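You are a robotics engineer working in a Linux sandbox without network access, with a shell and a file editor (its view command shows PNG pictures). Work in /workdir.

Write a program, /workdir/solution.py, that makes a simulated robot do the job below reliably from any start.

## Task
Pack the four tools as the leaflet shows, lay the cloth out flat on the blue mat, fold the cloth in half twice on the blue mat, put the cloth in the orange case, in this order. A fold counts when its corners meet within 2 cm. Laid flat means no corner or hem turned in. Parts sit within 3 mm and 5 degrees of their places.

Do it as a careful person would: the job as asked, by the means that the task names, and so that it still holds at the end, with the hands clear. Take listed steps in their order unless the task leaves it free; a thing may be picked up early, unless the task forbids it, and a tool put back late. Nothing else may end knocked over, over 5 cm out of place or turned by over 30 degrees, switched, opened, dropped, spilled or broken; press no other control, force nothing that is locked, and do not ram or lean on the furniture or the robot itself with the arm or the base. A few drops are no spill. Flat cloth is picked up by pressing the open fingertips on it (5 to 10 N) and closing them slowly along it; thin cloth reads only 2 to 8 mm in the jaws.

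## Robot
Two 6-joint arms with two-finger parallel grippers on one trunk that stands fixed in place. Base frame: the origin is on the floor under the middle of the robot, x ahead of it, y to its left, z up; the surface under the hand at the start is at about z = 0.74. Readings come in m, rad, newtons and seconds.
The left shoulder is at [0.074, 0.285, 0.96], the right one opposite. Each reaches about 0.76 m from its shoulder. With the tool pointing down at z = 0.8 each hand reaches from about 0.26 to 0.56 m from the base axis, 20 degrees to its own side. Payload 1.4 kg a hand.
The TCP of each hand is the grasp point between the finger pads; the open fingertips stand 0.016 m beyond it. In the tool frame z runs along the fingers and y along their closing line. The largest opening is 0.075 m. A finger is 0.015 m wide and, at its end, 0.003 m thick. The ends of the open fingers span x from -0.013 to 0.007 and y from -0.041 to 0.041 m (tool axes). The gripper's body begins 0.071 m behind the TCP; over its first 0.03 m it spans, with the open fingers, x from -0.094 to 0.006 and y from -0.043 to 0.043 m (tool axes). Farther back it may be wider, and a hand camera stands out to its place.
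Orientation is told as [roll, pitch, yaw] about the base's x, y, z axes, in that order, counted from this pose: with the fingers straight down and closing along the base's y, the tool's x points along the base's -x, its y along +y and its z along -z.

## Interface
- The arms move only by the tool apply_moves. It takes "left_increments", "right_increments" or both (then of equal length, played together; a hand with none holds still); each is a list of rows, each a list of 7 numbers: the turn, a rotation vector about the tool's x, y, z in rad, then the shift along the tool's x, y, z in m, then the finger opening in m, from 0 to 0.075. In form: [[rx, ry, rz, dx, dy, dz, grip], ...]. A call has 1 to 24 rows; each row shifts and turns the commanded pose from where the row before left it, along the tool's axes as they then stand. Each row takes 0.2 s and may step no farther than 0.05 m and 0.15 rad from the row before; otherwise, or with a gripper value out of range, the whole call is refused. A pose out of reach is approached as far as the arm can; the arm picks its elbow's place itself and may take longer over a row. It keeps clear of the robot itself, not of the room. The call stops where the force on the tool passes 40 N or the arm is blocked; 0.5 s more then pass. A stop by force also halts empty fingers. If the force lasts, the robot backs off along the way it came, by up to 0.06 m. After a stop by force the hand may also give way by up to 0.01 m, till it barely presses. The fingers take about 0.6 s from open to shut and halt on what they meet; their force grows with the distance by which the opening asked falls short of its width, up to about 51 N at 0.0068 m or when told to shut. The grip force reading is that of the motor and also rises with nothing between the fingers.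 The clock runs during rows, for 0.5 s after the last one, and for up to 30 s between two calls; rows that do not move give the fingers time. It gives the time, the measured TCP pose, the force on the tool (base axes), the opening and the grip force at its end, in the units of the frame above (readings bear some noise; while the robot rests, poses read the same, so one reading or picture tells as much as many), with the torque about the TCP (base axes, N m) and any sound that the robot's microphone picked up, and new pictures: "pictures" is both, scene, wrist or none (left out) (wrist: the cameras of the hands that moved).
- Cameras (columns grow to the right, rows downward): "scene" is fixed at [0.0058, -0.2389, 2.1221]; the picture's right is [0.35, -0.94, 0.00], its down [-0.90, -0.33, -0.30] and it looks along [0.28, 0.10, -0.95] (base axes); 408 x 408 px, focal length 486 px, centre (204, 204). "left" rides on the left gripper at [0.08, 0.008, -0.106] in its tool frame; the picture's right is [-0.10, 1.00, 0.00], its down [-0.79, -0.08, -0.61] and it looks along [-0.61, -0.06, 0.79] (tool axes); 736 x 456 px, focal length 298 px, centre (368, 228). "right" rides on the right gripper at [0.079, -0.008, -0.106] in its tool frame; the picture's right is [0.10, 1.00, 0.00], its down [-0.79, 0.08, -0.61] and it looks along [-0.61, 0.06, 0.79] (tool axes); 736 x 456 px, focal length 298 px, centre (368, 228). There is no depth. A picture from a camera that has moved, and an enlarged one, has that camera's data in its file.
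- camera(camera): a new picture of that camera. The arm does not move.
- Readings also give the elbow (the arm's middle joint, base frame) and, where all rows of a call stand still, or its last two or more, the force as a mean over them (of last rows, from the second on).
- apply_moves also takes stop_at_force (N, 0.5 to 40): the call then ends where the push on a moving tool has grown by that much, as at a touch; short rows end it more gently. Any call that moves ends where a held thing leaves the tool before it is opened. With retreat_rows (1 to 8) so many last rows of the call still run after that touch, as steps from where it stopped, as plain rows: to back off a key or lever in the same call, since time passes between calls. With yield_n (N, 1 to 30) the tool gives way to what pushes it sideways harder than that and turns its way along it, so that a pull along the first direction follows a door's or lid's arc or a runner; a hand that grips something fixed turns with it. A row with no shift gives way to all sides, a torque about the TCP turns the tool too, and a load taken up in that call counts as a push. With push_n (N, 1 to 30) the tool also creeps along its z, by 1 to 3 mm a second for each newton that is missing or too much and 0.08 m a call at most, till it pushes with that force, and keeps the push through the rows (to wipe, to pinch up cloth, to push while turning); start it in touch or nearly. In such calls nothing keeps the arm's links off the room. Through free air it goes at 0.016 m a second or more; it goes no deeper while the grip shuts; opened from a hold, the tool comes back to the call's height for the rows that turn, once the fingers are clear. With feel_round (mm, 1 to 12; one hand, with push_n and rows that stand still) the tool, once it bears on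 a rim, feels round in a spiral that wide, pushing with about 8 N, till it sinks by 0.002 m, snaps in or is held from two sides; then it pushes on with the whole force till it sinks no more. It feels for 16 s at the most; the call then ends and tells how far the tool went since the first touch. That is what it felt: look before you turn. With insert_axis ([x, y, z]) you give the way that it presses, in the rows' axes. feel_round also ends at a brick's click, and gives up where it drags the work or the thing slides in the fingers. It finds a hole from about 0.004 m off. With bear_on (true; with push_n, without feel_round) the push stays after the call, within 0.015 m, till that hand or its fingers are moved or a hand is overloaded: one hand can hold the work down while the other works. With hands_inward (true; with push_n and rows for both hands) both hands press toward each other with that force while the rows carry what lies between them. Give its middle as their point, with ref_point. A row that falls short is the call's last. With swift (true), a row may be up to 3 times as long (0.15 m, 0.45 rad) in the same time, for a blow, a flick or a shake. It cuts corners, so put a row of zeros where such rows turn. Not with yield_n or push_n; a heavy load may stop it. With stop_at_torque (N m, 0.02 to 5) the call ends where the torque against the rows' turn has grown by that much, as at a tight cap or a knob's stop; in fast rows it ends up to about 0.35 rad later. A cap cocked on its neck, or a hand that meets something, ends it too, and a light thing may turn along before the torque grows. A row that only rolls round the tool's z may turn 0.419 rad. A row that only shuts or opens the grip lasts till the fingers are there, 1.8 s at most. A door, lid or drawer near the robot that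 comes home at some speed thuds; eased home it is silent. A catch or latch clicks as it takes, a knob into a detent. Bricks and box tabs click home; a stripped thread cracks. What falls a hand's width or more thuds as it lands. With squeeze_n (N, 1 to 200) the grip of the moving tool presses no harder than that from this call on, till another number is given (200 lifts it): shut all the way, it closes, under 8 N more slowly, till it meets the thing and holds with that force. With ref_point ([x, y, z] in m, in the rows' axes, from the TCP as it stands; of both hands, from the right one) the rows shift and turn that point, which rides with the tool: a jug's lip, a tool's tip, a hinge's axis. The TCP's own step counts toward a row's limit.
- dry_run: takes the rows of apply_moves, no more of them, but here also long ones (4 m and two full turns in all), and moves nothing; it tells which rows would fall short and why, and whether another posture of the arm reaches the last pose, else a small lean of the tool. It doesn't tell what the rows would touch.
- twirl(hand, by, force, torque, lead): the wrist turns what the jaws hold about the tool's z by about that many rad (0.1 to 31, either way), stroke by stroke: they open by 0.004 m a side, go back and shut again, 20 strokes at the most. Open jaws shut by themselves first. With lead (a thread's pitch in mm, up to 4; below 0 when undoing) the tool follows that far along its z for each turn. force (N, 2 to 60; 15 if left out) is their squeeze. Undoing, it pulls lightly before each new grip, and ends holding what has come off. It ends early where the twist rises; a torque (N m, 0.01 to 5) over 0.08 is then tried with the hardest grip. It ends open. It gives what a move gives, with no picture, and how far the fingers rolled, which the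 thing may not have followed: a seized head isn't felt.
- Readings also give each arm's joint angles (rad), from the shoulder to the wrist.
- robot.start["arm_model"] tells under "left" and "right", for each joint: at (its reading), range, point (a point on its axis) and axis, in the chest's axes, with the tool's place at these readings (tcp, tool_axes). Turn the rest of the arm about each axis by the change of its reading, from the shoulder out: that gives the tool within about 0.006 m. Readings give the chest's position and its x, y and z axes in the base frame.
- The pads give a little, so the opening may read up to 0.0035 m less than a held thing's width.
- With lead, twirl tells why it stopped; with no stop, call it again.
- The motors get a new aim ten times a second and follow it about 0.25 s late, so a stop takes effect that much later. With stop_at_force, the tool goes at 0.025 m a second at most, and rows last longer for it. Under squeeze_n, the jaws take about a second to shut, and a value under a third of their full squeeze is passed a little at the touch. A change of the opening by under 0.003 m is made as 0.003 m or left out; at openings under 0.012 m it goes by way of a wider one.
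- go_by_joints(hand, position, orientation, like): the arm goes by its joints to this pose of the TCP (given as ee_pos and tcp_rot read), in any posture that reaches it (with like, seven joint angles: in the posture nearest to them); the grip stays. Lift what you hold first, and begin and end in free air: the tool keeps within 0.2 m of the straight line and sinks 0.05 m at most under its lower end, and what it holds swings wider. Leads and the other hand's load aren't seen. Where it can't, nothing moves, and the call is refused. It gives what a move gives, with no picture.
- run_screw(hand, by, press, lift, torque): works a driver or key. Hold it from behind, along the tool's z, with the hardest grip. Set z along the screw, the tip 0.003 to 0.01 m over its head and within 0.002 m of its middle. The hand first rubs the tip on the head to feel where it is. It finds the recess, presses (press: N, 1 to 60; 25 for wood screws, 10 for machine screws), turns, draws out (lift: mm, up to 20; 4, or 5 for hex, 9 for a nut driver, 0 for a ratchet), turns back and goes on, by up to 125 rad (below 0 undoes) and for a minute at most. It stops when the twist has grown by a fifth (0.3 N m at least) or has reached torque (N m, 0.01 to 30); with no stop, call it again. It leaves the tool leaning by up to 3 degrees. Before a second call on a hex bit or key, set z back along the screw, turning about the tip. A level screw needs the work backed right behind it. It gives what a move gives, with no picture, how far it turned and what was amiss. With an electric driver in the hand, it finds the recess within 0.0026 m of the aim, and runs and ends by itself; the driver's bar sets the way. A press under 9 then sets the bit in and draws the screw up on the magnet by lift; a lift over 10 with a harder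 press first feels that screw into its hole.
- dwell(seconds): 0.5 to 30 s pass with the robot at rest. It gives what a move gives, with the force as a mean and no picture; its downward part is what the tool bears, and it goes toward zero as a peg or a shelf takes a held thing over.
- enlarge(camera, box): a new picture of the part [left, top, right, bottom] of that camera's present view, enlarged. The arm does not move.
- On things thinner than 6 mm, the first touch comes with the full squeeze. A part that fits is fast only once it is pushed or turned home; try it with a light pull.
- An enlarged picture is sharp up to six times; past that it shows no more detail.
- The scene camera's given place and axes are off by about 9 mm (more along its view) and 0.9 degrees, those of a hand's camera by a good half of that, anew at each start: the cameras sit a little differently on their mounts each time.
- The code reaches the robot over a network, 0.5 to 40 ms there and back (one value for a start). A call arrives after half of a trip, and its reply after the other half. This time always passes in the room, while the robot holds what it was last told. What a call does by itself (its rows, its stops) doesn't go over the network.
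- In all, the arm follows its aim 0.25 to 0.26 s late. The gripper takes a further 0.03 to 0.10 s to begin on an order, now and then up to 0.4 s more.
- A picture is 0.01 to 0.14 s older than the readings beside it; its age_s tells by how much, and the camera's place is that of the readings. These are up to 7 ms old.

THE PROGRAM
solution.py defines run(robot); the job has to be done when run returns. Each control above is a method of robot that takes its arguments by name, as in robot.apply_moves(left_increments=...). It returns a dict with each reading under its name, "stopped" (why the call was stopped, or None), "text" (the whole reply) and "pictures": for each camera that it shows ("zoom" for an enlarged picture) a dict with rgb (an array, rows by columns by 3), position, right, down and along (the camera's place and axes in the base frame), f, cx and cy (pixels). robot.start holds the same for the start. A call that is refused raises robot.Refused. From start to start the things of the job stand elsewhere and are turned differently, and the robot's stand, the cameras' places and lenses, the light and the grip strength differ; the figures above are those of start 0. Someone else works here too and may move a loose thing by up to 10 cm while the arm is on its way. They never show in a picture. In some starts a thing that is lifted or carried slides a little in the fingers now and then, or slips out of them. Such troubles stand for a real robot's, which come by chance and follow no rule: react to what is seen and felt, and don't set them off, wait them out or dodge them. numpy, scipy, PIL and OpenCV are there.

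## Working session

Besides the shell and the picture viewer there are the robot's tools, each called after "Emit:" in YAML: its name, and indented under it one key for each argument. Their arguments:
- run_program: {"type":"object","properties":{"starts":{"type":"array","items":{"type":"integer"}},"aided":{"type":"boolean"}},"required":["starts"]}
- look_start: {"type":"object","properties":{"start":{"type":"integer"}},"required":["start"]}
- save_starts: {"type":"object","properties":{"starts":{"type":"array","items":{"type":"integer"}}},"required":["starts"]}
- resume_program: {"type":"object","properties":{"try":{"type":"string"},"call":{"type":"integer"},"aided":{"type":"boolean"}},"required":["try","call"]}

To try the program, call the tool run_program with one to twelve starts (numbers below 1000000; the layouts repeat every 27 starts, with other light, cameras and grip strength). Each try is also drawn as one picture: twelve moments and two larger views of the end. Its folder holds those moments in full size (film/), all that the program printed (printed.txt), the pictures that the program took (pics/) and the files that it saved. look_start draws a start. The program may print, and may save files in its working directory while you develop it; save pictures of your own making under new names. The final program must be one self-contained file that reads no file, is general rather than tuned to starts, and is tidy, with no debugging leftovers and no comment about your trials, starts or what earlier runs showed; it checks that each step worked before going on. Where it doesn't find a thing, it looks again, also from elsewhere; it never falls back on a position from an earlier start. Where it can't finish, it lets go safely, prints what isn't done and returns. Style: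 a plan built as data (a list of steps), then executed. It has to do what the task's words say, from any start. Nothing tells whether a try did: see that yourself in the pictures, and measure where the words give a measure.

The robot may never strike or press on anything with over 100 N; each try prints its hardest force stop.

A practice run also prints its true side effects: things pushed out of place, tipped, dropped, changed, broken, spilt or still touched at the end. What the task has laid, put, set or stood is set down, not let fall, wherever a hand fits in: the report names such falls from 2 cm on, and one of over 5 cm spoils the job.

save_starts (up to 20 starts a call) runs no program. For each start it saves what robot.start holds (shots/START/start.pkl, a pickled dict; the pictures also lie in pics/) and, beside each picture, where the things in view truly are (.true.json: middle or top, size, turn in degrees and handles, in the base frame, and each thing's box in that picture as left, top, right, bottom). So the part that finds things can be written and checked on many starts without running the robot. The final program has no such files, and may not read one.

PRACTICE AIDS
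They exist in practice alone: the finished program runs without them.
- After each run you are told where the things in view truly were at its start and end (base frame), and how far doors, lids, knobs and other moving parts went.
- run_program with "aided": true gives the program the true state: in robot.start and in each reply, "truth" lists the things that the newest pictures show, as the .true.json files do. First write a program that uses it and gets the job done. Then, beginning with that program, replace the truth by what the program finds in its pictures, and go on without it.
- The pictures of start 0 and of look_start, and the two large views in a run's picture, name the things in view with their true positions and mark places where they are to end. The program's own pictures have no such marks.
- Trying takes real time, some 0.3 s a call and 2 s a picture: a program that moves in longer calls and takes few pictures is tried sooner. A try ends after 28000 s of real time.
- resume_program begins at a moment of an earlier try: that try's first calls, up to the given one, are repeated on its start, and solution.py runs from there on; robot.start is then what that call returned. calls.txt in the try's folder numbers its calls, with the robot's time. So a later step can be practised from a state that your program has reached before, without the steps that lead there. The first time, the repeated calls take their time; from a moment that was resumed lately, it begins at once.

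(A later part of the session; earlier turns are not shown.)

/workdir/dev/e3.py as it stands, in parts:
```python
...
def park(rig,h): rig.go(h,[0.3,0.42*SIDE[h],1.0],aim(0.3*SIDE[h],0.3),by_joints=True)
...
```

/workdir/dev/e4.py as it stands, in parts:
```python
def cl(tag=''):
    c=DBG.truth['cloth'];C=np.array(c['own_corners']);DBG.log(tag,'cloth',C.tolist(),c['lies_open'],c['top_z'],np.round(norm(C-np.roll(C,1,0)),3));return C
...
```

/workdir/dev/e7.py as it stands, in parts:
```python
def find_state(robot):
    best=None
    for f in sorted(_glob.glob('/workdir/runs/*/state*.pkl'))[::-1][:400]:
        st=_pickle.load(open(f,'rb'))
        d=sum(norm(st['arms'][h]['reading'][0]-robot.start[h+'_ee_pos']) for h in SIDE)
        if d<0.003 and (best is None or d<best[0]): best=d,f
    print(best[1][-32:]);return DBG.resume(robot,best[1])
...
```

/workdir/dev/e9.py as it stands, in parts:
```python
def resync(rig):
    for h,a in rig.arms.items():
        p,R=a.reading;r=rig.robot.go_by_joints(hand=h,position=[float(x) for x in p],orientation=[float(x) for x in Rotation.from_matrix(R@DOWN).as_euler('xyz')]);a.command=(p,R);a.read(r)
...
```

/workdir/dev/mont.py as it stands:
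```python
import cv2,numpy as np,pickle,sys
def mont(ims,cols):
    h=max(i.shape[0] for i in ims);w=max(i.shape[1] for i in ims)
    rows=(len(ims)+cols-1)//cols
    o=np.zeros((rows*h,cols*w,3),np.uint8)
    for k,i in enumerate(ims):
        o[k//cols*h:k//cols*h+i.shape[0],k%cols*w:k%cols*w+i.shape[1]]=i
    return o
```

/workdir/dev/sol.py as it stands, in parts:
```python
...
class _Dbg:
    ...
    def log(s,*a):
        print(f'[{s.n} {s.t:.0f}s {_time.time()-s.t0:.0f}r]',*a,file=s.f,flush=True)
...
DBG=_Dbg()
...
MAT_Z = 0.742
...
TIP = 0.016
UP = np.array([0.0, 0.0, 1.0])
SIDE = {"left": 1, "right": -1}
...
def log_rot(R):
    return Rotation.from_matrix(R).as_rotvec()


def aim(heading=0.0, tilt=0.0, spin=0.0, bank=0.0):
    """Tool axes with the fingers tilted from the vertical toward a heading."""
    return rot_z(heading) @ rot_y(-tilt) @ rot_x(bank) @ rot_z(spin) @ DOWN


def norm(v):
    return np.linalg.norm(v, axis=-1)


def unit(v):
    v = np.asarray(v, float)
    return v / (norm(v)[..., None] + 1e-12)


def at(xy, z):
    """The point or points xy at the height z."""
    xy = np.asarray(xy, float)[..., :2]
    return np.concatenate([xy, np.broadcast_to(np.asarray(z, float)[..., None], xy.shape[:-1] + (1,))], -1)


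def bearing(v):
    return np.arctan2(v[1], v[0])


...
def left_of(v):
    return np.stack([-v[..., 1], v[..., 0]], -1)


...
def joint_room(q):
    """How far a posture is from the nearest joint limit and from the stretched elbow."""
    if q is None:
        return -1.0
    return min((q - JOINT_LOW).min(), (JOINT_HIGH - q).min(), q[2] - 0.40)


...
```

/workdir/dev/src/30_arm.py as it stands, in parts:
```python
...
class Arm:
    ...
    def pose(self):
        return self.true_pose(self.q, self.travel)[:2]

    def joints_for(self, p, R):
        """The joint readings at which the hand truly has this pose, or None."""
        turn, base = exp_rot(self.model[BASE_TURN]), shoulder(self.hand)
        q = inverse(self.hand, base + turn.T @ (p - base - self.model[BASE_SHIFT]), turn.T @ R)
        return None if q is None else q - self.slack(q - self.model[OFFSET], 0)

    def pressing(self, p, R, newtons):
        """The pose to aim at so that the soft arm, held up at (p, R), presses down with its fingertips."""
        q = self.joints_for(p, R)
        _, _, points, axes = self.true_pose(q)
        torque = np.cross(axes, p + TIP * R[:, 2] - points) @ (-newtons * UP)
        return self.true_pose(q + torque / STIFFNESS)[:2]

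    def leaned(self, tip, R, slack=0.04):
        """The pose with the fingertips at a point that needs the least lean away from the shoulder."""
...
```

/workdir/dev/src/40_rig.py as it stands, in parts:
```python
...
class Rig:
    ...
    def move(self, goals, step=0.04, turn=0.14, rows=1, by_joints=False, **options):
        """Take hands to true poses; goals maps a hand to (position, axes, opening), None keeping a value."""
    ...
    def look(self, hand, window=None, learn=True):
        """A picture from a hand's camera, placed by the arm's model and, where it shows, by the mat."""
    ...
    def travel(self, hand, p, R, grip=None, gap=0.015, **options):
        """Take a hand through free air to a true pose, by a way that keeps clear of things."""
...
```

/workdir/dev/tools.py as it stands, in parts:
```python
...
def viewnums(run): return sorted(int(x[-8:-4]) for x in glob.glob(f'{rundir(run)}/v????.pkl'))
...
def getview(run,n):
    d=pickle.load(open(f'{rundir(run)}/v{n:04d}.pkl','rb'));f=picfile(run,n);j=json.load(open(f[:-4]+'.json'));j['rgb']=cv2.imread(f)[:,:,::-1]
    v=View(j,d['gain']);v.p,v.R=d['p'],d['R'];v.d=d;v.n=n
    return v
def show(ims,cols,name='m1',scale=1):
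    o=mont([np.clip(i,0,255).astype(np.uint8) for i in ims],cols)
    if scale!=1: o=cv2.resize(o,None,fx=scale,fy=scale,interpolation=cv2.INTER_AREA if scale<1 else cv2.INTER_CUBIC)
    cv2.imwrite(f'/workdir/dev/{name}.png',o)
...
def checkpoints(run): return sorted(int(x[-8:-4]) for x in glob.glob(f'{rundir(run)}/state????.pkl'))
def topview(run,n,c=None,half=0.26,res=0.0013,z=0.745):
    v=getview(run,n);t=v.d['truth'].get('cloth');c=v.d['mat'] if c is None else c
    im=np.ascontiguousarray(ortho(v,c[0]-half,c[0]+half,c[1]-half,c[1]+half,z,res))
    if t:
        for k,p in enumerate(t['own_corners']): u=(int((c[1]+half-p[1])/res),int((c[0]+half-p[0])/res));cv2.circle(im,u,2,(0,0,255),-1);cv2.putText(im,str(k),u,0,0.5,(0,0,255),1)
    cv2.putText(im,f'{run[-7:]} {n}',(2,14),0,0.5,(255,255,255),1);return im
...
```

```bash
cd /workdir/dev; cat e6.py e7.py e9.py; cat tools.py; cat build.py; cat mock.py
```

```text
import glob as _glob
def cached(rig,robot):
    for f in _glob.glob('/workdir/runs/011_start*/state0028.pkl'):
        st=_thaw(_pickle.load(open(f,'rb')))
        if np.allclose(st['scene']['position'],robot.start['pictures']['scene']['position']):
            for h,a in rig.arms.items():
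                for k in('model','spread','sightings'): setattr(a,k,st['arms'][h][k])
            rig.mat=st['rig']['mat'];DBG.truth.update({**st['truth'],**DBG.truth});return True
class Sheet:
    RES=0.0015
    def __init__(s,views,centre,half=0.42,z=MAT_Z+0.003):
        s.origin=np.array(centre[:2])-half;n=int(2*half/s.RES)
        P=at(s.origin+s.RES*np.dstack(np.meshgrid(np.arange(n),np.arange(n))),z)
        yes=np.zeros((n,n),bool);no=yes.copy()
        for v in views:
            px=v.pixels(P);ok=v.free(px);c=v.sample(is_cloth(v.rgb),px)>0.5
            yes|=ok&c;no|=ok&~c
        s.mask=(patches(grown(grown(yes&~no,-1),1),100)+[yes])[0];s.no=no
        c=max(cv2.findContours(s.mask.astype(np.uint8),cv2.RETR_EXTERNAL,cv2.CHAIN_APPROX_NONE)[0],key=len)[:,0]*s.RES+s.origin
        c=ndimage.gaussian_filter1d(c,1.5,axis=0,mode='wrap');d=np.r_[0,np.cumsum(norm(np.diff(np.vstack([c,c[:1]]),axis=0)))]
        u=np.arange(0,d[-1],0.002);s.rim=np.c_[np.interp(u,d[:-1],c[:,0]),np.interp(u,d[:-1],c[:,1])][::-1]
        im=np.dstack([s.mask*255,s.mask*255,no*120]).astype(np.uint8);DBG.image('sheet',im.transpose(1,0,2)[::-1,::-1])
    def inward(s,i,k=8):
        n=len(s.rim);return left_of(unit(s.rim[(i+k)%n]-s.rim[(i-k)%n]))
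    def near(s,xy): return int(norm(s.rim-np.array(xy[:2])).argmin())
def sheet(rig,h,c,hx,hy):
    G=grid(c,hx,hy);v=rig.survey(h,G,(0.3,0.5),upright=2);w=rig.survey(h,G,(0.3,0.5),away_from=[v.p],upright=2)
    return Sheet([v,w],c)
def pinch3(rig,h,xy,inward,z=MAT_Z,**k):
    a=rig.arms[h]
    for inset,w,push in((0.022,0.036,8),(0.028,0.046,10),(0.035,0.06,10)):
        p,R=grasp_pose(rig,h,at(xy[:2]+inset*inward,z),bearing(-inward),w,**k)
        rig.travel(h,p+[0,0,0.05],R,w)
        rig.go(h,p+[0,0,0.006],R,step=0.02);f0=a.force
        rig.go(h,rows=7,push_n=push);DBG.log('pressed',(inset,w,push),np.round((a.pose[0]-p)*1000,1),a.force-f0,np.round(R[:,0],2));rig.look(h,learn=False)
        rig.go(h,grip=0,rows=8,push_n=push,rest=2);DBG.log('shut',np.round((a.pose[0]-p)*1000,1),a.force-f0,a.opening)
        rig.go(h,p+[0,0,0.035],R,0,step=0.02);DBG.log('lifted',a.opening,np.round(a.pose[0],3));cl();rig.look(h,learn=False)
        if a.opening>0.0006: return R
    raise Trouble('no pinch')
def path(rig,stops,step=0.035,**k):
    """stops: list of {hand:(p,heading)}"""
    for g in stops: carry(rig,g,step=step,**k)
def stretch_lay(rig,span,depth,endx,yc,hd=0.0):
    x0=min(endx+depth+0.04,rig.mat[0]+0.19);top=MAT_Z+depth+0.05
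    G=lambda x,z:{h:([x,yc+SIDE[h]*span/2,z],hd*SIDE[h]) for h in SIDE}
    carry(rig,G(x0-0.08,top+0.03),step=0.03);carry(rig,G(x0,top),rest=3);cl('stretched');DBG.log([(a.force,a.opening,np.round(a.pose[0],3)) for a in rig.arms.values()]);snap(rig,[x0,yc,0.9])
    for a in(0.0,0.5,0.9,1.25,1.57):
        carry(rig,G(x0+(endx-x0)*np.sin(a)*(0.8+0.2*a/1.57),MAT_Z+0.03+(depth-0.03)*np.cos(a)),step=0.035)
    cl('laid')
def let_go(rig,hands):
    rig.move({h:(None,None,0.02) for h in hands},rest=2)
    rig.move({h:(rig.arms[h].pose[0]+[0,0,0.07],rig.arms[h].pose[1],0.03) for h in hands});cl('released')
def run6(robot):
    rig=Rig(robot)
    if not cached(rig,robot): calibrate(rig,robot)
    T=DBG.truth;m=rig.mat;blocks(rig);L=0.3;park(rig,'right')
    C=cl();c=np.array(T['cloth']['centre']);S=sheet(rig,'left',c,0.13,0.13)
    k=np.argmax(norm(C[:,:2]-c[:2])-2*C[:,2]-3*np.array([norm(S.rim-x[:2]).min() for x in C]));DBG.log('corner',k);i=S.near(C[k])
    pinch3(rig,'left',C[k],S.inward(i),z=TABLE_Z)
    x=max(m[0]-0.04,0.36);yt=max(m[1]-0.1,-0.05)
    carry(rig,{'left':([0.38,0.35,1.02],None)});carry(rig,{'left':([x,yt,1.21],None)});carry(rig,{'left':([x,yt-0.06,1.19],None)},rest=2);cl('hang')
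    for y,z in((0.05,1.13),(0.2,1.02),(0.32,0.88),(0.41,0.78)): carry(rig,{'left':([x,yt+y,z],1.57 if z<1 else None)})
    C=cl('dragged');S=sheet(rig,'right',[x,yt+0.1],0.1,0.17);DBG.checkpoint(k=k)
    i=S.near(C[(k+2)%4]);n=len(S.rim);best=None
    for s in(-1,1):
        j=(i+s*32)%n;sc=norm(S.rim[j]-S.rim[i])+norm(S.rim[(i+s*45)%n]-S.rim[i]);DBG.log('edge',s,S.rim[j],sc)
        if best is None or sc>best[0]: best=sc,j
    j=best[1];pinch3(rig,'right',S.rim[j]-0.01*S.inward(j),S.inward(j))
    carry(rig,{'left':([x,yt+0.36,0.92],None),'right':([x,yt+0.03,0.92],None)})
    yc=m[1]*0.7;stretch_lay(rig,0.335,0.25,0.27,yc);let_go(rig,['right'])
    S=sheet(rig,'right',[0.38,yc],0.15,0.2);C=cl();DBG.checkpoint(k=k)
    j=min([(k+1)%4,(k+3)%4],key=lambda j:norm(S.rim-C[j,:2]).min()-C[j,1]*0.3);DBG.log('second',j)
    pinch3(rig,'right',C[j],S.inward(S.near(C[j])),gap=0.003)
    carry(rig,{'left':([0.36,yc+0.15,0.92],None),'right':([0.45,yc-0.04,0.92],None)})
    stretch_lay(rig,0.262,0.3,max(m[0]-0.13,0.26),m[1]);let_go(rig,list(SIDE));park(rig,'left')
    S=sheet(rig,'right',m,0.17,0.17);DBG.checkpoint()
def find_state(robot):
    best=None
    for f in sorted(_glob.glob('/workdir/runs/*/state*.pkl'))[::-1][:400]:
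        st=_pickle.load(open(f,'rb'))
        d=sum(norm(st['arms'][h]['reading'][0]-robot.start[h+'_ee_pos']) for h in SIDE)
        if d<0.003 and (best is None or d<best[0]): best=d,f
    print(best[1][-32:]);return DBG.resume(robot,best[1])
def tool_at(rig,h,tip,hd,w,tilt0=0,**k):
    b=bearing(tip-shoulder(h))
    for t in np.arange(tilt0,1.5,0.04):
        R=aim(hd,t) if abs(wrap(hd-b))<1.2 or tip[2]<0.75 else aim(b,t,wrap(hd-b));p=tip-R@[0,0,TIP]
        if min(joint_room(rig.arms[h].joints_for(p+[0,0,z],R)) for z in((0,0.05) if tip[2]<0.75 else (0,)))>0.05: return p,R
    raise Trouble('no reach')
def pinches(rig,goals,w=0.046,push=12,rows=10,close=8,depth=None,lift=0.04,look=False,**k):
    P={h:tool_at(rig,h,at(xy,MAT_Z),hd,w) for h,(xy,hd) in goals.items()};ok={}
    for h,(p,R) in P.items():
        a=rig.arms[h]
        if norm(a.pose[0]-p)>0.12 or norm(log_rot(a.pose[1].T@R))>0.3: rig.travel(h,p+[0,0,0.05],R,w)
        else: rig.go(h,p+[0,0,0.03],R,w)
        rig.go(h,p+[0,0,0.006],R,step=0.02);f0=a.force
        opt=dict(push_n=push) if depth is None else {}
        if depth is None: rig.go(h,rows=rows,**opt)
        else: rig.go(h,p-[0,0,depth],R,step=0.006,rest=2)
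        e=np.round((a.pose[0]-p)*1000,1);f1=a.force-f0;bank=np.degrees(a.pose[1][2,1])
        if look: rig.look(h,learn=False)
        if not rig.go(h,grip=0,rows=close,rest=1,**opt,**k): rig.go(h,grip=0,rest=2)
        DBG.log('pinch',h,dict(w=w,push=push,rows=rows,close=close,depth=depth,**k),e,round(f1[2],1),'bank',round(bank,1),'->',np.round((a.pose[0]-p)*1000,1),round((a.force-f0)[2],1),a.opening)
        if look: rig.look(h,learn=False)
    rig.move({h:(p+[0,0,lift],R,0) for h,(p,R) in P.items()},step=0.02);DBG.log('lifted',[rig.arms[h].opening for h in P]);cl()
    return P
def sweep(rig,pts,hd,step=0.035,**k):
    """pts: list of {hand:tip}; hd: {hand:heading} or list of such"""
    tracks={h:[] for h in pts[0]};last={h:rig.arms[h].command for h in tracks}
    for i,g in enumerate(pts):
        H=hd[i] if isinstance(hd,list) else hd;to={}
        for h,tip in g.items(): to[h]=forward(h,rig.arms[h].joints_for(*tool_at(rig,h,np.array(tip),H[h],0)))[:2]
        n=int(np.ceil(max(max(norm(to[h][0]-last[h][0])/step,norm(log_rot(last[h][1].T@to[h][1]))/0.14) for h in g)+1e-6))
        for h in g: tracks[h]+=[(last[h][0]+u*(to[h][0]-last[h][0]),last[h][1]@exp_rot(u*log_rot(last[h][1].T@to[h][1])),rig.arms[h].grip) for u in np.linspace(0,1,n+1)[1:]]
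        last=to
    return rig.follow(tracks,**k)
def pair(x,yc,half,z): return {h:[x,yc+SIDE[h]*half,z] for h in SIDE}
def run7(robot):
    rig,_=find_state(robot);DBG.n-=1;m=rig.mat;C=cl();park(rig,'right')
    far=sorted(C,key=lambda c:-c[0])[:2];l,r=sorted(far,key=lambda c:-c[1]);u=unit(l[:2]-r[:2]);n=-left_of(u);hd=bearing(n)
    pinches(rig,{'left':(l[:2]-0.012*n-0.03*u,hd),'right':(r[:2]-0.012*n+0.03*u,hd)},look=True)
    half=(norm(l-r)-0.06)/2;H={h:0 for h in SIDE};DBG.log('half',half)
    sweep(rig,[pair(0.5,m[1],half,0.86),pair(0.42,m[1],half,1.0),pair(0.36,m[1],half,1.08),pair(0.3,m[1],half,1.07)],H,rest=3);cl('hang');snap(rig,[0.3,m[1],0.9])
    x1=m[0]+0.135;x0=min(x1-0.31,0.3)
    sweep(rig,[pair(x0+(x1-x0)*np.sin(a)*(0.8+0.2*a/1.57),m[1],half,MAT_Z+0.01+0.29*np.cos(a)) for a in(0.2,0.5,0.9,1.25,1.57)],H);cl('laid');rig.look('left');rig.look('right')
    rig.move({h:(None,None,0.046) for h in SIDE},rows=3,rest=1)
    rig.move({h:(*a.leaned(a.tip+[0,0,0.07],a.pose[1]),None) for h,a in rig.arms.items()});C=cl('released');park(rig,'left')
    rig.survey('right',grid(m,0.17,0.17),(0.3,0.55));DBG.checkpoint()
    c=C.mean(0);spots=[c[:2]+[dx,dy] for dx in(-0.1,-0.04,0.02) for dy in(-0.09,-0.01)]
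    trials=[dict(w=0.036,push=8,rows=7),dict(w=0.036,push=16),dict(w=0.036,depth=0.01),dict(w=0.024,push=16),dict(w=0.024,depth=0.015),dict(w=0.036,push=4),
      dict(w=0.024,push=8,rows=16),dict(w=0.016,push=16),dict(w=0.03,push=12,close=2),dict(w=0.03,push=12,close=1,squeeze_n=6)]
    for i,t in enumerate(trials):
        p,R=pinches(rig,{'right':(spots[i%6],0.3)},lift=0.025,**t)['right']
        rig.go('right',p-[0,0,0.004],R,step=0.02);rig.go('right',grip=t['w'],rows=3);rig.go('right',p+[0,0,0.03],R)
    rig.survey('right',grid(m,0.17,0.17),(0.3,0.55))
def resync(rig):
    for h,a in rig.arms.items():
        p,R=a.reading;r=rig.robot.go_by_joints(hand=h,position=[float(x) for x in p],orientation=[float(x) for x in Rotation.from_matrix(R@DOWN).as_euler('xyz')]);a.command=(p,R);a.read(r)
def pinches(rig,goals,w=0.04,push=8,close=6,lift=0.04,look=False,**k):
    P={h:tool_at(rig,h,at(xy,MAT_Z),hd,w) for h,(xy,hd) in goals.items()}
    for h,(p,R) in P.items():
        a=rig.arms[h]
        if norm(a.pose[0]-p)>0.12 or norm(log_rot(a.pose[1].T@R))>0.3: rig.travel(h,p+[0,0,0.05],R,w)
        else: rig.go(h,p+[0,0,0.04],R,w)
    rig.move({h:(p+[0,0,0.002],R,w) for h,(p,R) in P.items()},step=0.015);f0={h:rig.arms[h].force for h in P}
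    rig.move({h:(*rig.arms[h].pressing(p,R,push),w) for h,(p,R) in P.items()},step=0.01,rest=2)
    def st(h):
        a=rig.arms[h];return np.round((a.pose[0]-P[h][0])*1000,1),np.round(np.degrees(log_rot(P[h][1].T@a.pose[1])),1),np.round(a.force-f0[h],1)
    s0={h:st(h) for h in P}
    for h in P:
        if look: rig.look(h,learn=False)
    if not rig.move({h:(None,None,0) for h in P},rows=close,rest=1,**k): rig.move({h:(None,None,0) for h in P},rest=2)
    for h,(p,R) in P.items():
        DBG.log('pinch',h,w,push,close,k,'tilt',round(np.degrees(np.arccos(-R[2,2]))),*s0[h],'->',st(h)[0],rig.arms[h].opening)
        if look: rig.look(h,learn=False)
    rig.move({h:(p+[0,0,lift],R,0) for h,(p,R) in P.items()},step=0.025);DBG.log('lifted',[rig.arms[h].opening for h in P]);cl()
    return P
def put_back(rig,h,p,R,w):
    rig.go(h,*rig.arms[h].pressing(p,R,2),step=0.02);rig.go(h,grip=w,rows=3);rig.go(h,p+[0,0,0.04],R)
def run(robot):
    rig,_=find_state(robot);DBG.n-=1;resync(rig);m=rig.mat;C=cl();park(rig,'right')
    far=sorted(C,key=lambda c:-c[0])[:2];l,r=sorted(far,key=lambda c:-c[1]);u=unit(l[:2]-r[:2]);n=-left_of(u);hd=bearing(n)
    pinches(rig,{'left':(l[:2]-0.012*n-0.028*u,hd),'right':(r[:2]-0.012*n+0.028*u,hd)},look=True)
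    half=(norm(l-r)-0.056)/2;H={h:0 for h in SIDE};DBG.log('half',half)
    sweep(rig,[pair(0.5,m[1],half,0.86),pair(0.42,m[1],half,1.0),pair(0.36,m[1],half,1.08),pair(0.3,m[1],half,1.07)],H,rest=3);cl('hang')
    x1=m[0]+0.135;x0=min(x1-0.33,0.3)
    sweep(rig,[pair(x0+(x1-x0)*np.sin(a)*(0.8+0.2*a/1.57),m[1],half,MAT_Z+0.004+0.29*np.cos(a)) for a in(0.2,0.5,0.9,1.25,1.57)],H);cl('laid');rig.look('left');rig.look('right')
    rig.move({h:(*a.leaned(a.tip+[0,0.02*SIDE[h],0],a.pose[1]),0.04) for h,a in rig.arms.items()},rows=4,rest=1)
    rig.move({h:(*a.leaned(a.tip+[0,0,0.07],a.pose[1]),None) for h,a in rig.arms.items()});C=cl('released');park(rig,'left')
    rig.survey('right',grid(m,0.17,0.17),(0.3,0.55));DBG.checkpoint()
    c=C.mean(0);spots=[c[:2]+[dx,dy] for dx in(-0.1,-0.03) for dy in(-0.1,-0.03,0.04)]
    trials=[dict(w=0.036,push=8),dict(w=0.024,push=8),dict(w=0.016,push=8),dict(w=0.024,push=4),dict(w=0.024,push=13),dict(w=0.03,push=8,close=1),dict(w=0.024,push=1.5),dict(w=0.03,push=8,close=1,squeeze_n=6)]
    for i,t in enumerate(trials):
        p,R=pinches(rig,{'right':(spots[i%6],0.5)},lift=0.025,**t)['right'];put_back(rig,'right',p,R,t['w'])
    rig.survey('right',grid(m,0.17,0.17),(0.3,0.55))
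import glob,pickle,json,os,re,sys
from sol import *
from mont import mont
np.set_printoptions(precision=3,suppress=True,linewidth=160)
def rundir(r): return r if r.startswith('/') else '/workdir/runs/'+r.replace('_s','_start').replace('starttart','start')
def picfile(run,n):
    ns=viewnums(run);f=sorted(glob.glob(f'{rundir(run)}/pics/*.png'),key=lambda x:int(os.path.basename(x).split('_')[0]));return f[len(f)-len(ns)+ns.index(n)]
def viewnums(run): return sorted(int(x[-8:-4]) for x in glob.glob(f'{rundir(run)}/v????.pkl'))
def raw(run,n): return cv2.imread(picfile(run,n))
def getview(run,n):
    d=pickle.load(open(f'{rundir(run)}/v{n:04d}.pkl','rb'));f=picfile(run,n);j=json.load(open(f[:-4]+'.json'));j['rgb']=cv2.imread(f)[:,:,::-1]
    v=View(j,d['gain']);v.p,v.R=d['p'],d['R'];v.d=d;v.n=n
    return v
def show(ims,cols,name='m1',scale=1):
    o=mont([np.clip(i,0,255).astype(np.uint8) for i in ims],cols)
    if scale!=1: o=cv2.resize(o,None,fx=scale,fy=scale,interpolation=cv2.INTER_AREA if scale<1 else cv2.INTER_CUBIC)
    cv2.imwrite(f'/workdir/dev/{name}.png',o)
def ortho(v,x0,x1,y0,y1,z,res):
    X,Y=np.meshgrid(np.arange(x1,x0,-res),np.arange(y1,y0,-res),indexing='ij')
    return v.sample(v.rgb,v.pixels(at(np.dstack([X,Y]),z)))[...,::-1].copy()
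def fit(im,w=736,h=456):
    s=min(w/im.shape[1],h/im.shape[0]);im=cv2.resize(im,None,fx=s,fy=s,interpolation=cv2.INTER_AREA if s<1 else cv2.INTER_CUBIC)
    return cv2.copyMakeBorder(im,0,max(0,h-im.shape[0]),0,max(0,w-im.shape[1]),0)[:h,:w]
def checkpoints(run): return sorted(int(x[-8:-4]) for x in glob.glob(f'{rundir(run)}/state????.pkl'))
def topview(run,n,c=None,half=0.26,res=0.0013,z=0.745):
    v=getview(run,n);t=v.d['truth'].get('cloth');c=v.d['mat'] if c is None else c
    im=np.ascontiguousarray(ortho(v,c[0]-half,c[0]+half,c[1]-half,c[1]+half,z,res))
    if t:
        for k,p in enumerate(t['own_corners']): u=(int((c[1]+half-p[1])/res),int((c[0]+half-p[0])/res));cv2.circle(im,u,2,(0,0,255),-1);cv2.putText(im,str(k),u,0,0.5,(0,0,255),1)
    cv2.putText(im,f'{run[-7:]} {n}',(2,14),0,0.5,(255,255,255),1);return im
def log(run,pat='.',skip='register|travel|viewp|settle',w=190):
    for l in open(rundir(run)+'/dbg.txt').read().splitlines():
        if re.search(pat,l) and not re.search(skip,l):
            l=re.sub(r'\[(\d+) \d+s \d+r\]',r'\1',l).replace(', ',' ').replace("'",'').replace('stopped in row','').replace('; the commanded pose is now the measured one','');l=re.sub(r' +',' ',l);l=re.sub(r'(?<!\d)0\.','.',l);print(l[:w])
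import sys,glob,re
args=[a for a in sys.argv[1:] if not a.startswith('-')]
final='--final' in sys.argv
parts=[p for p in sorted(glob.glob('/workdir/dev/src/*.py')) if '05_dbg' not in p]
src=''.join(open(p).read() for p in parts)
if final: src=''.join(l for l in src.splitlines(True) if not l.rstrip().endswith('#dbg')).rstrip()+'\n'
else:
    src=src.replace('\nTABLE_Z =','\n'+open('/workdir/dev/src/05_dbg.py').read()+'\nTABLE_Z =',1)
    open('/workdir/dev/sol.py','w').write(src)
    for a in args: src+='\n'+open('/workdir/dev/'+a).read()
if not final and '--lib' not in sys.argv: src+='\nrun=_guard(run)\n'
compile(src,'solution.py','exec')
if '--lib' not in sys.argv: open('/workdir/solution.py','w').write(src)
"""Kinematic stand-in: perfect tracking, flat-shaded pictures. Only for catching slips in the code."""
import sys,os,pickle,glob,json,runpy,time,copy
import numpy as np,cv2
from scipy.spatial.transform import Rotation
import sol as S
def truths(n):
    T={}
    for f in glob.glob(f'/workdir/shots/{n}/pics/*.true.json'):
        j=json.load(open(f));j=j if isinstance(j,list) else j.get('things',j)
        for x in j: T[x['name']]=x
    m=T['blue mat']['top']
    T.setdefault('case leaflet',dict(name='case leaflet',centre=[m[0]+0.34,m[1],0.87],yaw=-90))
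    T.setdefault('service case',dict(name='service case',centre=[m[0]-0.035,m[1]-0.335,0.758],yaw=-90))
    return T
class Refused(Exception): pass
class Mock:
    Refused=Refused
    def __init__(s,n,aided=True):
        s.start=pickle.load(open(f'/workdir/shots/{n}/start.pkl','rb'));s.T=truths(n);s.t=0;s.aided=aided
        s.arm={h:S.Arm(h,s.start) for h in S.SIDE};s.cmd={h:s.arm[h].reading for h in S.SIDE};s.w={h:0.075 for h in S.SIDE};s.extra=None
        if aided: s.start['truth']=list(s.T.values())
    def reply(s):
        r=dict(stopped=None,time_s=s.t,text='',pictures={})
        if s.aided: r['truth']=list(s.T.values())
        for h,(p,R) in s.cmd.items():
            q=S.inverse(h,p,R)
            r.update({h+'_ee_pos':list(p),h+'_tcp_rot':list(Rotation.from_matrix(R@S.DOWN).as_euler('xyz')),h+'_contact_force':[0,0,0],h+'_opening':max(s.w[h],0.002),h+'_grip_force':0,h+'_wrist_torque':[0,0,0],h+'_joint angles':list(np.insert(q,2,0))})
        return r
    def apply_moves(s,left_increments=None,right_increments=None,**k):
        if left_increments and right_increments: assert len(left_increments)==len(right_increments)
        f=3 if k.get('swift') else 1
        for h,rows in(('left',left_increments),('right',right_increments)):
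            if rows is None: continue
            assert 1<=len(rows)<=24;json.dumps(rows);json.dumps(k)
            for r in rows:
                assert S.norm(np.array(r[:3]))<=0.15*f and S.norm(np.array(r[3:6]))<=0.05*f and 0<=r[6]<=0.075,r
                p,R=s.cmd[h];s.cmd[h]=(p+R@r[3:6],R@S.exp_rot(r[:3]));s.w[h]=r[6]
                if S.joint_room(S.inverse(h,*s.cmd[h]))<-0.01: print('MOCK: out of reach',h,np.round(s.cmd[h][0],3))
        if s.w['left']==0 and 'cloth' in s.T and s.cmd['left'][0][2]>1.1:
            m=s.T['blue mat']['top'];s.T['cloth']=dict(s.T['cloth'],centre=m,own_corners=S.at(S.rectangle([0.1,0.1])+m[:2],0.745).tolist())
        s.t+=0.5+0.2*len(left_increments or right_increments)
        return s.reply()
    def go_by_joints(s,hand,position,orientation):
        s.cmd[hand]=(np.array(position),Rotation.from_euler('xyz',orientation).as_matrix()@S.DOWN);return s.reply()
    def dwell(s,seconds): s.t+=seconds;return s.reply()
    def render(s,h,win=None):
        if h=='scene': return s.start['pictures']['scene']
        a=s.arm[h];a.read(s.reply());p,R,_=a.camera(a.q,a.travel);f,cx,cy=297.6,368,228
        if win is not None: k=736/(win[2]-win[0]);f,cx,cy=f*k,(cx-win[0])*k,(cy-win[1])*k
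        pic=dict(rgb=np.full((456,736,3),150,np.uint8),f=f,cx=cx,cy=cy,position=p,right=R[:,0],down=R[:,1],along=R[:,2]);v=S.View(pic,1.0);im=pic['rgb']
        im[v.shadow([S.at(S.rectangle(S.MAT_HALF)+s.T['blue mat']['top'][:2],S.MAT_Z)])]=(40,90,160)
        if 'cloth' in s.T: im[v.shadow([np.array(s.T['cloth']['own_corners'])])]=(200,180,40)
        if s.extra: s.extra(v,im)
        im[v.shadow(a.solids(False))]=50
        return pic
    def camera(s,camera): return dict(pictures={camera:s.render(camera)})
    def enlarge(s,camera,box): return dict(pictures={'zoom':s.render(camera,box)})
def mock_of(n):
    if ':' not in n: return Mock(int(n))
    r,c=n.split(':');m=Mock(int(r.split('start')[1]));st=pickle.load(open(f'/workdir/runs/{r}/state{int(c):04d}.pkl','rb'));m.T.update(st['truth'])
    for h,d in st['arms'].items(): m.cmd[h]=d['command'];m.w[h]=d['grip'];m.arm[h].model=d['model'];m.start[h+'_ee_pos']=d['reading'][0]
    m.start['truth']=list(m.T.values());return m
if __name__=='__main__':
    os.makedirs('/tmp/mock',exist_ok=True);os.chdir('/tmp/mock')
    for n in sys.argv[1:]:
        for f in glob.glob('/tmp/mock/*'): os.remove(f)
        t=time.time();m=mock_of(n);runpy.run_path('/workdir/solution.py')['run'](m);print(n,'sim',round(m.t),'cpu',round(time.time()-t))
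```

View /workdir/dev/m1.png

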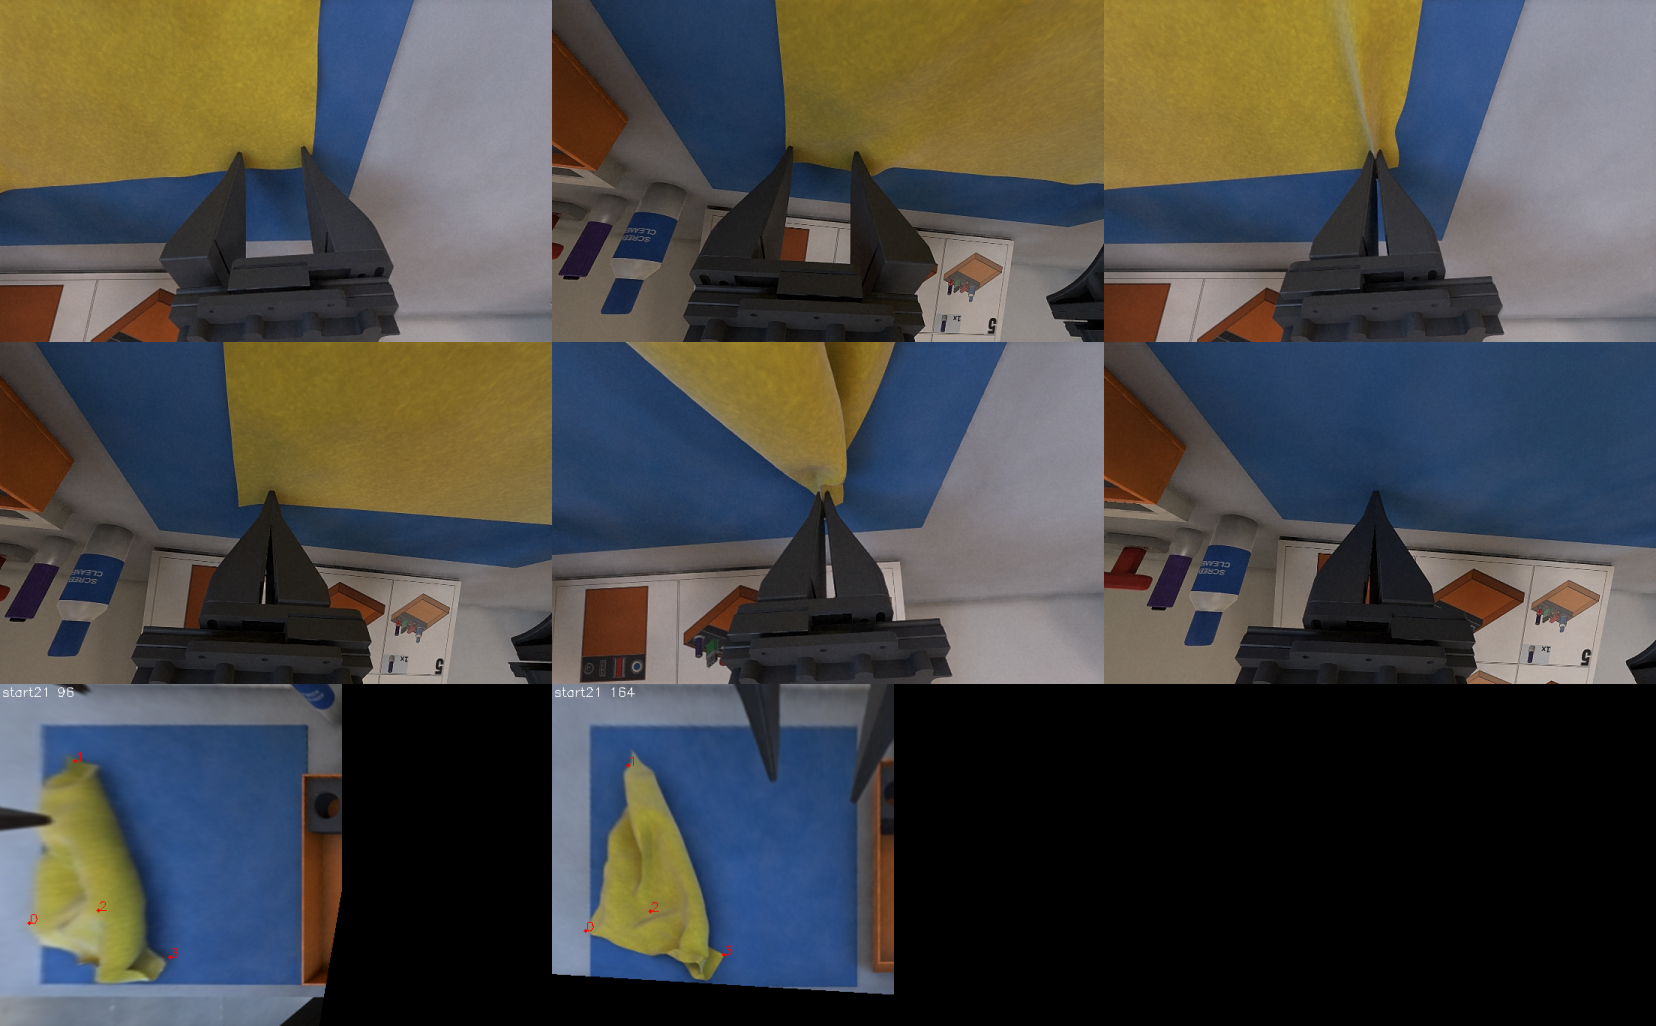

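View /workdir/start0/pics/000_scene.png

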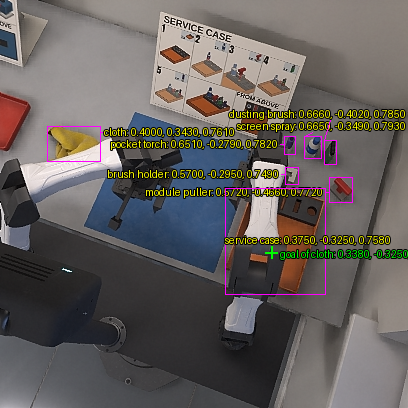

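```bash
cd /workdir/dev; cat > /tmp/a.py <<'E'
from tools import *
ims=[]
for s in (2,3,9,16,21,23):
    r=f'012_start{s}';ns=viewnums(r);cp=checkpoints(r)
    row=[]
    first=ns[0]
    v=getview(r,first);c=v.d['truth']['cloth']['centre']
    row.append(topview(r,first,c,0.26,0.0019))
    for c in cp:
        n=max(k for k in ns if k<=c and getview(r,k).d['hand']!='scene');n=ns[ns.index(n)-1]
        row.append(topview(r,n,None,0.26,0.0019))
    row+= [np.zeros_like(row[0])]*(4-len(row))
    ims.append(row)
show([ims[j][i] for i in range(4) for j in range(6)],6)
print(getview('012_start21',viewnums('012_start21')[-1]).d['truth']['cloth'])
E
PYTHONPATH=. python /tmp/a.py
```

```text
Traceback (most recent call last):
  File "/tmp/a.py", line 1, in <module>
    from tools import *
  File "/workdir/dev/tools.py", line 2, in <module>
    from sol import *
  File "/workdir/dev/sol.py", line 4, in <module>
    import cv2
ModuleNotFoundError: No module named 'cv2'
```

```bash
cd /workdir/dev; echo $PYTHONPATH; cp /tmp/a.py q1.py; python q1.py
```

```text
{'name': 'cloth', 'centre': [0.421, 0.069, 0.744], 'corners': [[0.305, 0.216, 0.747], [0.325, -0.087, 0.757], [0.585, -0.075, 0.751], [0.556, 0.229, 0.743]], 'top_z': 0.767, 'own_corners': [[0.342, 0.193, 0.743], [0.556, 0.229, 0.743], [0.585, -0.075, 0.751], [0.365, -0.08, 0.744]], 'lies_open': 0.83}
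```

View /workdir/dev/m1.png

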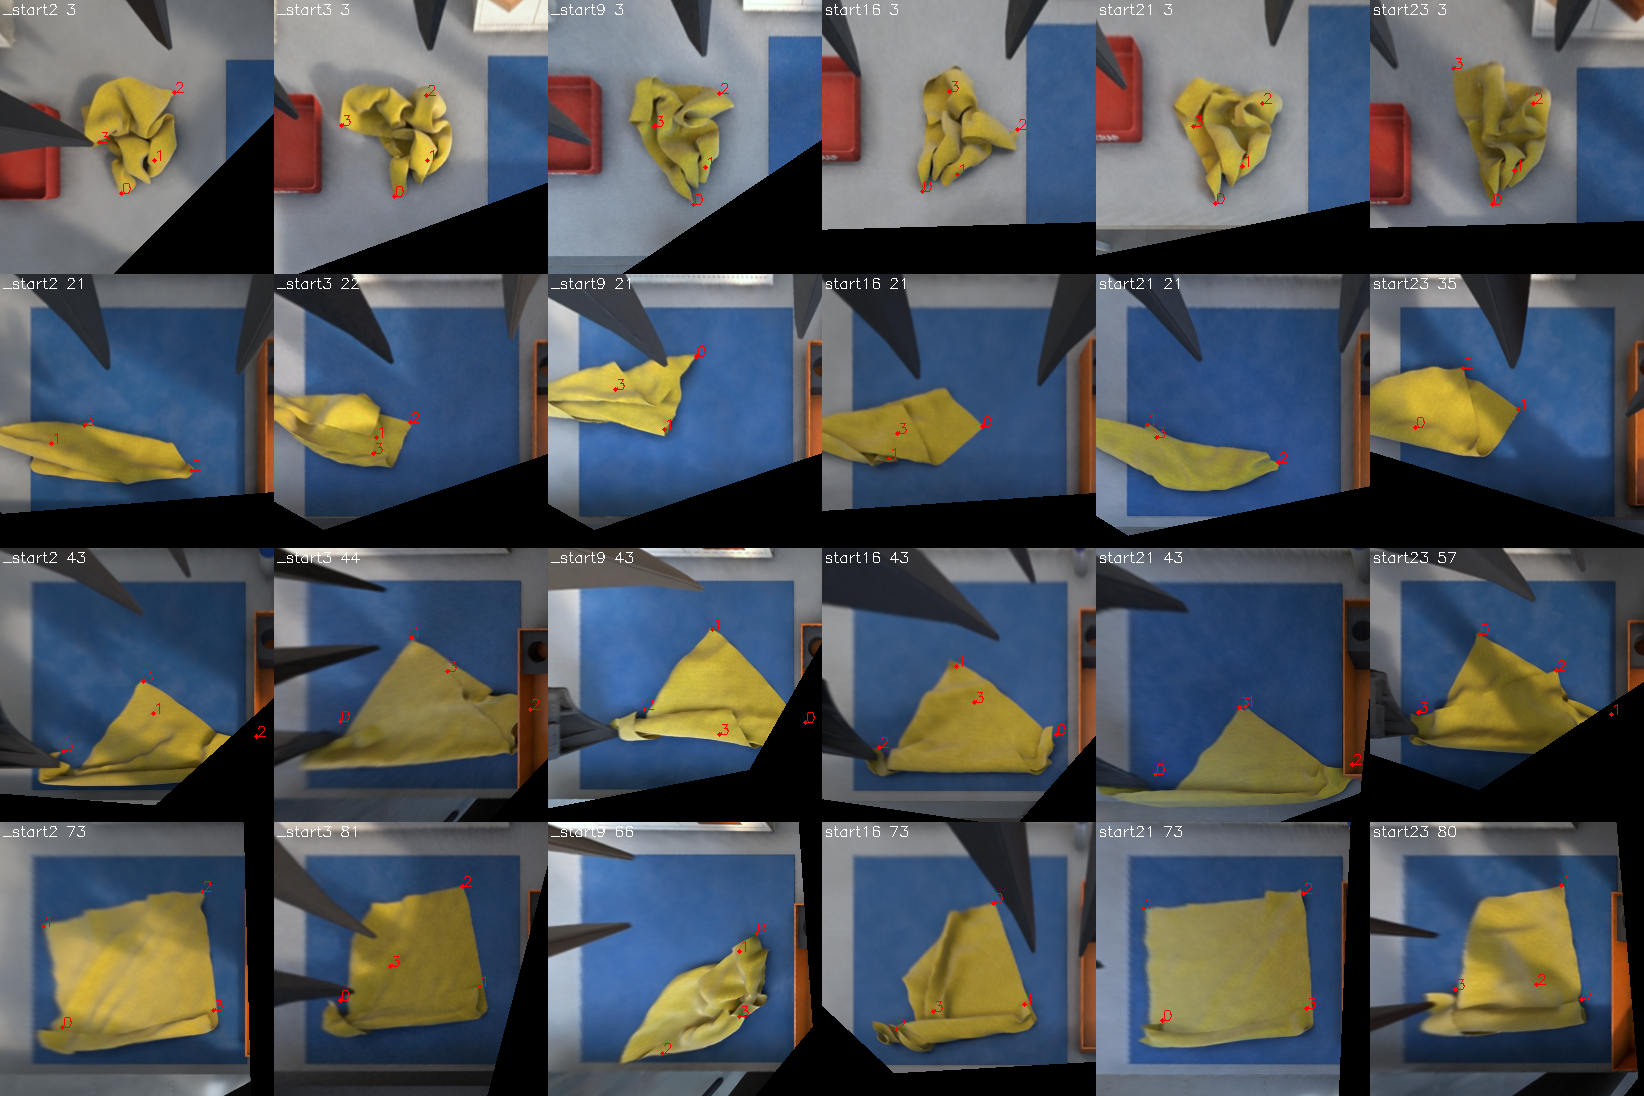

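```bash
cd /workdir/dev; cat > e10.py <<'E'
def level_pose(rig,h,tip,hd,tilt0=0):
    a=rig.arms[h]
    for t in np.arange(tilt0,0.65,0.04):
        for s in(1,-1):
            R=aim(hd,s*t);p=tip-TIP*R[:,2]
            if min(joint_room(a.joints_for(p+z*UP,R)) for z in(0,0.04))>0.03: return p,R
    return a.leaned(tip,aim(hd))
def nip(rig,P,w=0.036,push=8,close=6,look=False,**k):
    for h,(p,R) in P.items():
        a=rig.arms[h]
        if norm(a.pose[0]-p)>0.14 or norm(log_rot(a.pose[1].T@R))>0.5: rig.travel(h,p+0.04*UP,R,w)
    rig.move({h:(p+0.025*UP,R,w) for h,(p,R) in P.items()})
    rig.move({h:(p+0.003*UP,R,w) for h,(p,R) in P.items()},step=0.012);f0={h:rig.arms[h].force for h in P}
    G={h:rig.arms[h].pressing(p,R,push) for h,(p,R) in P.items()}
    rig.move({h:(*G[h],w) for h in P},step=0.01,rest=1)
    def st(h):
        a=rig.arms[h];return np.round((a.pose[0]-P[h][0])*1000,1),np.round(np.degrees(log_rot(P[h][1].T@a.pose[1])),1),round((a.force-f0[h])[2],1)
    s0={h:st(h) for h in P}
    for h in P:
        if look: rig.look(h,learn=False)
    stops=0
    while not rig.move({h:(None,None,0) for h in P},rows=close,rest=1,**k) and stops<3:
        stops+=1;close=max(1,int(close*max(rig.arms[h].opening for h in P)/w))
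        rig.move({h:(*G[h],rig.arms[h].opening) for h in P})
    for h,(p,R) in P.items():
        DBG.log('pinch',h[0],w,push,close,k,'tilt',round(np.degrees(np.arccos(-R[2,2]))),*s0[h],'stops',stops,'->',st(h)[0][2],'OPEN',rig.arms[h].opening)
        if look: rig.look(h,learn=False)
    return G
def run(robot):
    rig,_=find_state(robot);DBG.n-=1;resync(rig);m=rig.mat;C=cl();park(rig,'right')
    trials=[dict(look=True),dict(w=0.024,look=True),dict(close=1),dict(close=1,squeeze_n=6),dict(push=4,squeeze_n=200),dict(push=13),dict(w=0.046),dict(w=0.024,close=1,squeeze_n=6),
      dict(w=0.03,tilt=0.35,squeeze_n=200),dict(w=0.016),dict(w=0.03,inset=0.03),dict(w=0.03,inset=0.004),dict(w=0.03,close=14),dict(w=0.03)]
    for i,t in enumerate(trials):
        C=cl();far=sorted(C[:,:2],key=lambda c:-c[0])[:2];l,r=sorted(far,key=lambda c:-c[1]);u=unit(l-r);n=-left_of(u)
        inset=t.pop('inset',0.012);tilt=t.pop('tilt',0);s=(0.10,0.15,0.125)[i%3];DBG.log('trial',i,inset,s)
        P={h:level_pose(rig,h,at(c-s*n-SIDE[h]*inset*u,MAT_Z),bearing(-SIDE[h]*u),tilt) for h,c in(('left',l),('right',r))}
        G=nip(rig,P,**t)
        rig.move({h:(p+0.015*UP,R,0) for h,(p,R) in P.items()},step=0.02);DBG.log('lifted',[rig.arms[h].opening for h in P])
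        held={h:rig.arms[h].opening>0.0006 for h in P}
        rig.move({h:(p+0.004*UP,R,0) for h,(p,R) in P.items()},step=0.02);rig.move({h:(None,None,0.03) for h in P},rows=2,rest=1)
        rig.move({h:(p+0.03*UP,R,None) for h,(p,R) in P.items()})
    for h in SIDE: rig.look(h,learn=False)
E
python build.py e3.py e4.py e5.py e6.py e7.py e9.py e10.py && python mock.py 012_start21:74; tail -5 /tmp/mock/dbg.txt
```

```text
Traceback (most recent call last):
  File "/workdir/dev/mock.py", line 67, in <module>
    t=time.time();m=mock_of(n);runpy.run_path('/workdir/solution.py')['run'](m);print(n,'sim',round(m.t),'cpu',round(time.time()-t))
                    ~~~~~~~^^^
  File "/workdir/dev/mock.py", line 60, in mock_of
    r,c=n.split(':');m=Mock(int(r.split('start')[1]));st=pickle.load(open(f'/workdir/runs/{r}/state{int(c):04d}.pkl','rb'));m.T.update(st['truth'])
                                                                     ~~~~^^^^^^^^^^^^^^^^^^^^^^^^^^^^^^^^^^^^^^^^^^^^^^^^^
FileNotFoundError: [Errno 2] No such file or directory: '/workdir/runs/012_start21/state0074.pkl'
tail: cannot open '/tmp/mock/dbg.txt' for reading: No such file or directory
```

```bash
cd /workdir/dev; ls ../runs/012_start21/state*; python mock.py 012_start21:75; tail -5 /tmp/mock/dbg.txt
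```

```text
../runs/012_start21/state0023.pkl
../runs/012_start21/state0045.pkl
../runs/012_start21/state0075.pkl
r/runs/012_start21/state0075.pkl
012_start21:75 sim 129 cpu 1
[191 121s 1r]  cloth [[0.342, 0.193, 0.743], [0.556, 0.229, 0.743], [0.585, -0.075, 0.751], [0.365, -0.08, 0.744]] 0.83 0.767 [0.274 0.217 0.305 0.22 ]
[191 121s 1r] trial 13 0.012 0.15
[195 126s 1r] pinch l 0.03 8 6 {} tilt 0 [-11.3   0.9 -15.5] [ 2.6 -0.3 -0.1] 0.0 stops 0 -> -15.5 OPEN 0.002
[195 126s 1r] pinch r 0.03 8 6 {} tilt 0 [-12.1  -5.  -22.6] [-3.   0.2  0.1] 0.0 stops 0 -> -22.6 OPEN 0.002
[196 127s 1r] lifted [0.002, 0.002]
```

Emit:
resume_program:
  try: "012_start21"
  call: 74
  aided: true

```text
start 21: the program ran to its end; ended at 302 s after 129 calls; force stops 0; side effects: none; picture: runs/016_start21/film.png
truly, at the start (base frame, m): screen spray middle [0.677, -0.191, 0.793], turned -82.0 degrees; module puller middle [0.771, -0.362, 0.772], turned -9.0 degrees; dusting brush middle [0.511, -0.464, 0.785], turned 25.0 degrees; pocket torch middle [0.724, -0.267, 0.782], turned -36.0 degrees; cloth middle [0.405, 0.409, 0.759], its own corners [[0.278, 0.442, 0.745], [0.349, 0.39, 0.741], [0.469, 0.353, 0.741], [0.425, 0.484, 0.752]], 26% lying open; blue mat top [0.46, 0.06, 0.742], turned -90.0 degrees; orange case top [0.388, -0.275, 0.744], turned -90.0 degrees; service case middle [0.425, -0.275, 0.758], turned -90.0 degrees; brush holder middle [0.62, -0.245, 0.749], turned -90.0 degrees
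truly, at the end (base frame, m): screen spray middle [0.677, -0.191, 0.793], turned -82.0 degrees; module puller middle [0.771, -0.362, 0.772], turned -9.0 degrees; dusting brush middle [0.511, -0.464, 0.785], turned 25.0 degrees; pocket torch middle [0.724, -0.267, 0.782], turned -36.0 degrees; cloth middle [0.427, 0.081, 0.747], its own corners [[0.372, 0.231, 0.755], [0.506, 0.234, 0.743], [0.552, -0.077, 0.747], [0.411, -0.052, 0.744]], 59% lying open; orange case top [0.388, -0.275, 0.744], turned -90.0 degrees; service case middle [0.425, -0.275, 0.758], turned -90.0 degrees; brush holder middle [0.62, -0.245, 0.749], turned -90.0 degrees; case leaflet middle [0.816, 0.042, 0.873], turned -91.0 degrees
r/runs/012_start21/state0075.pkl
```

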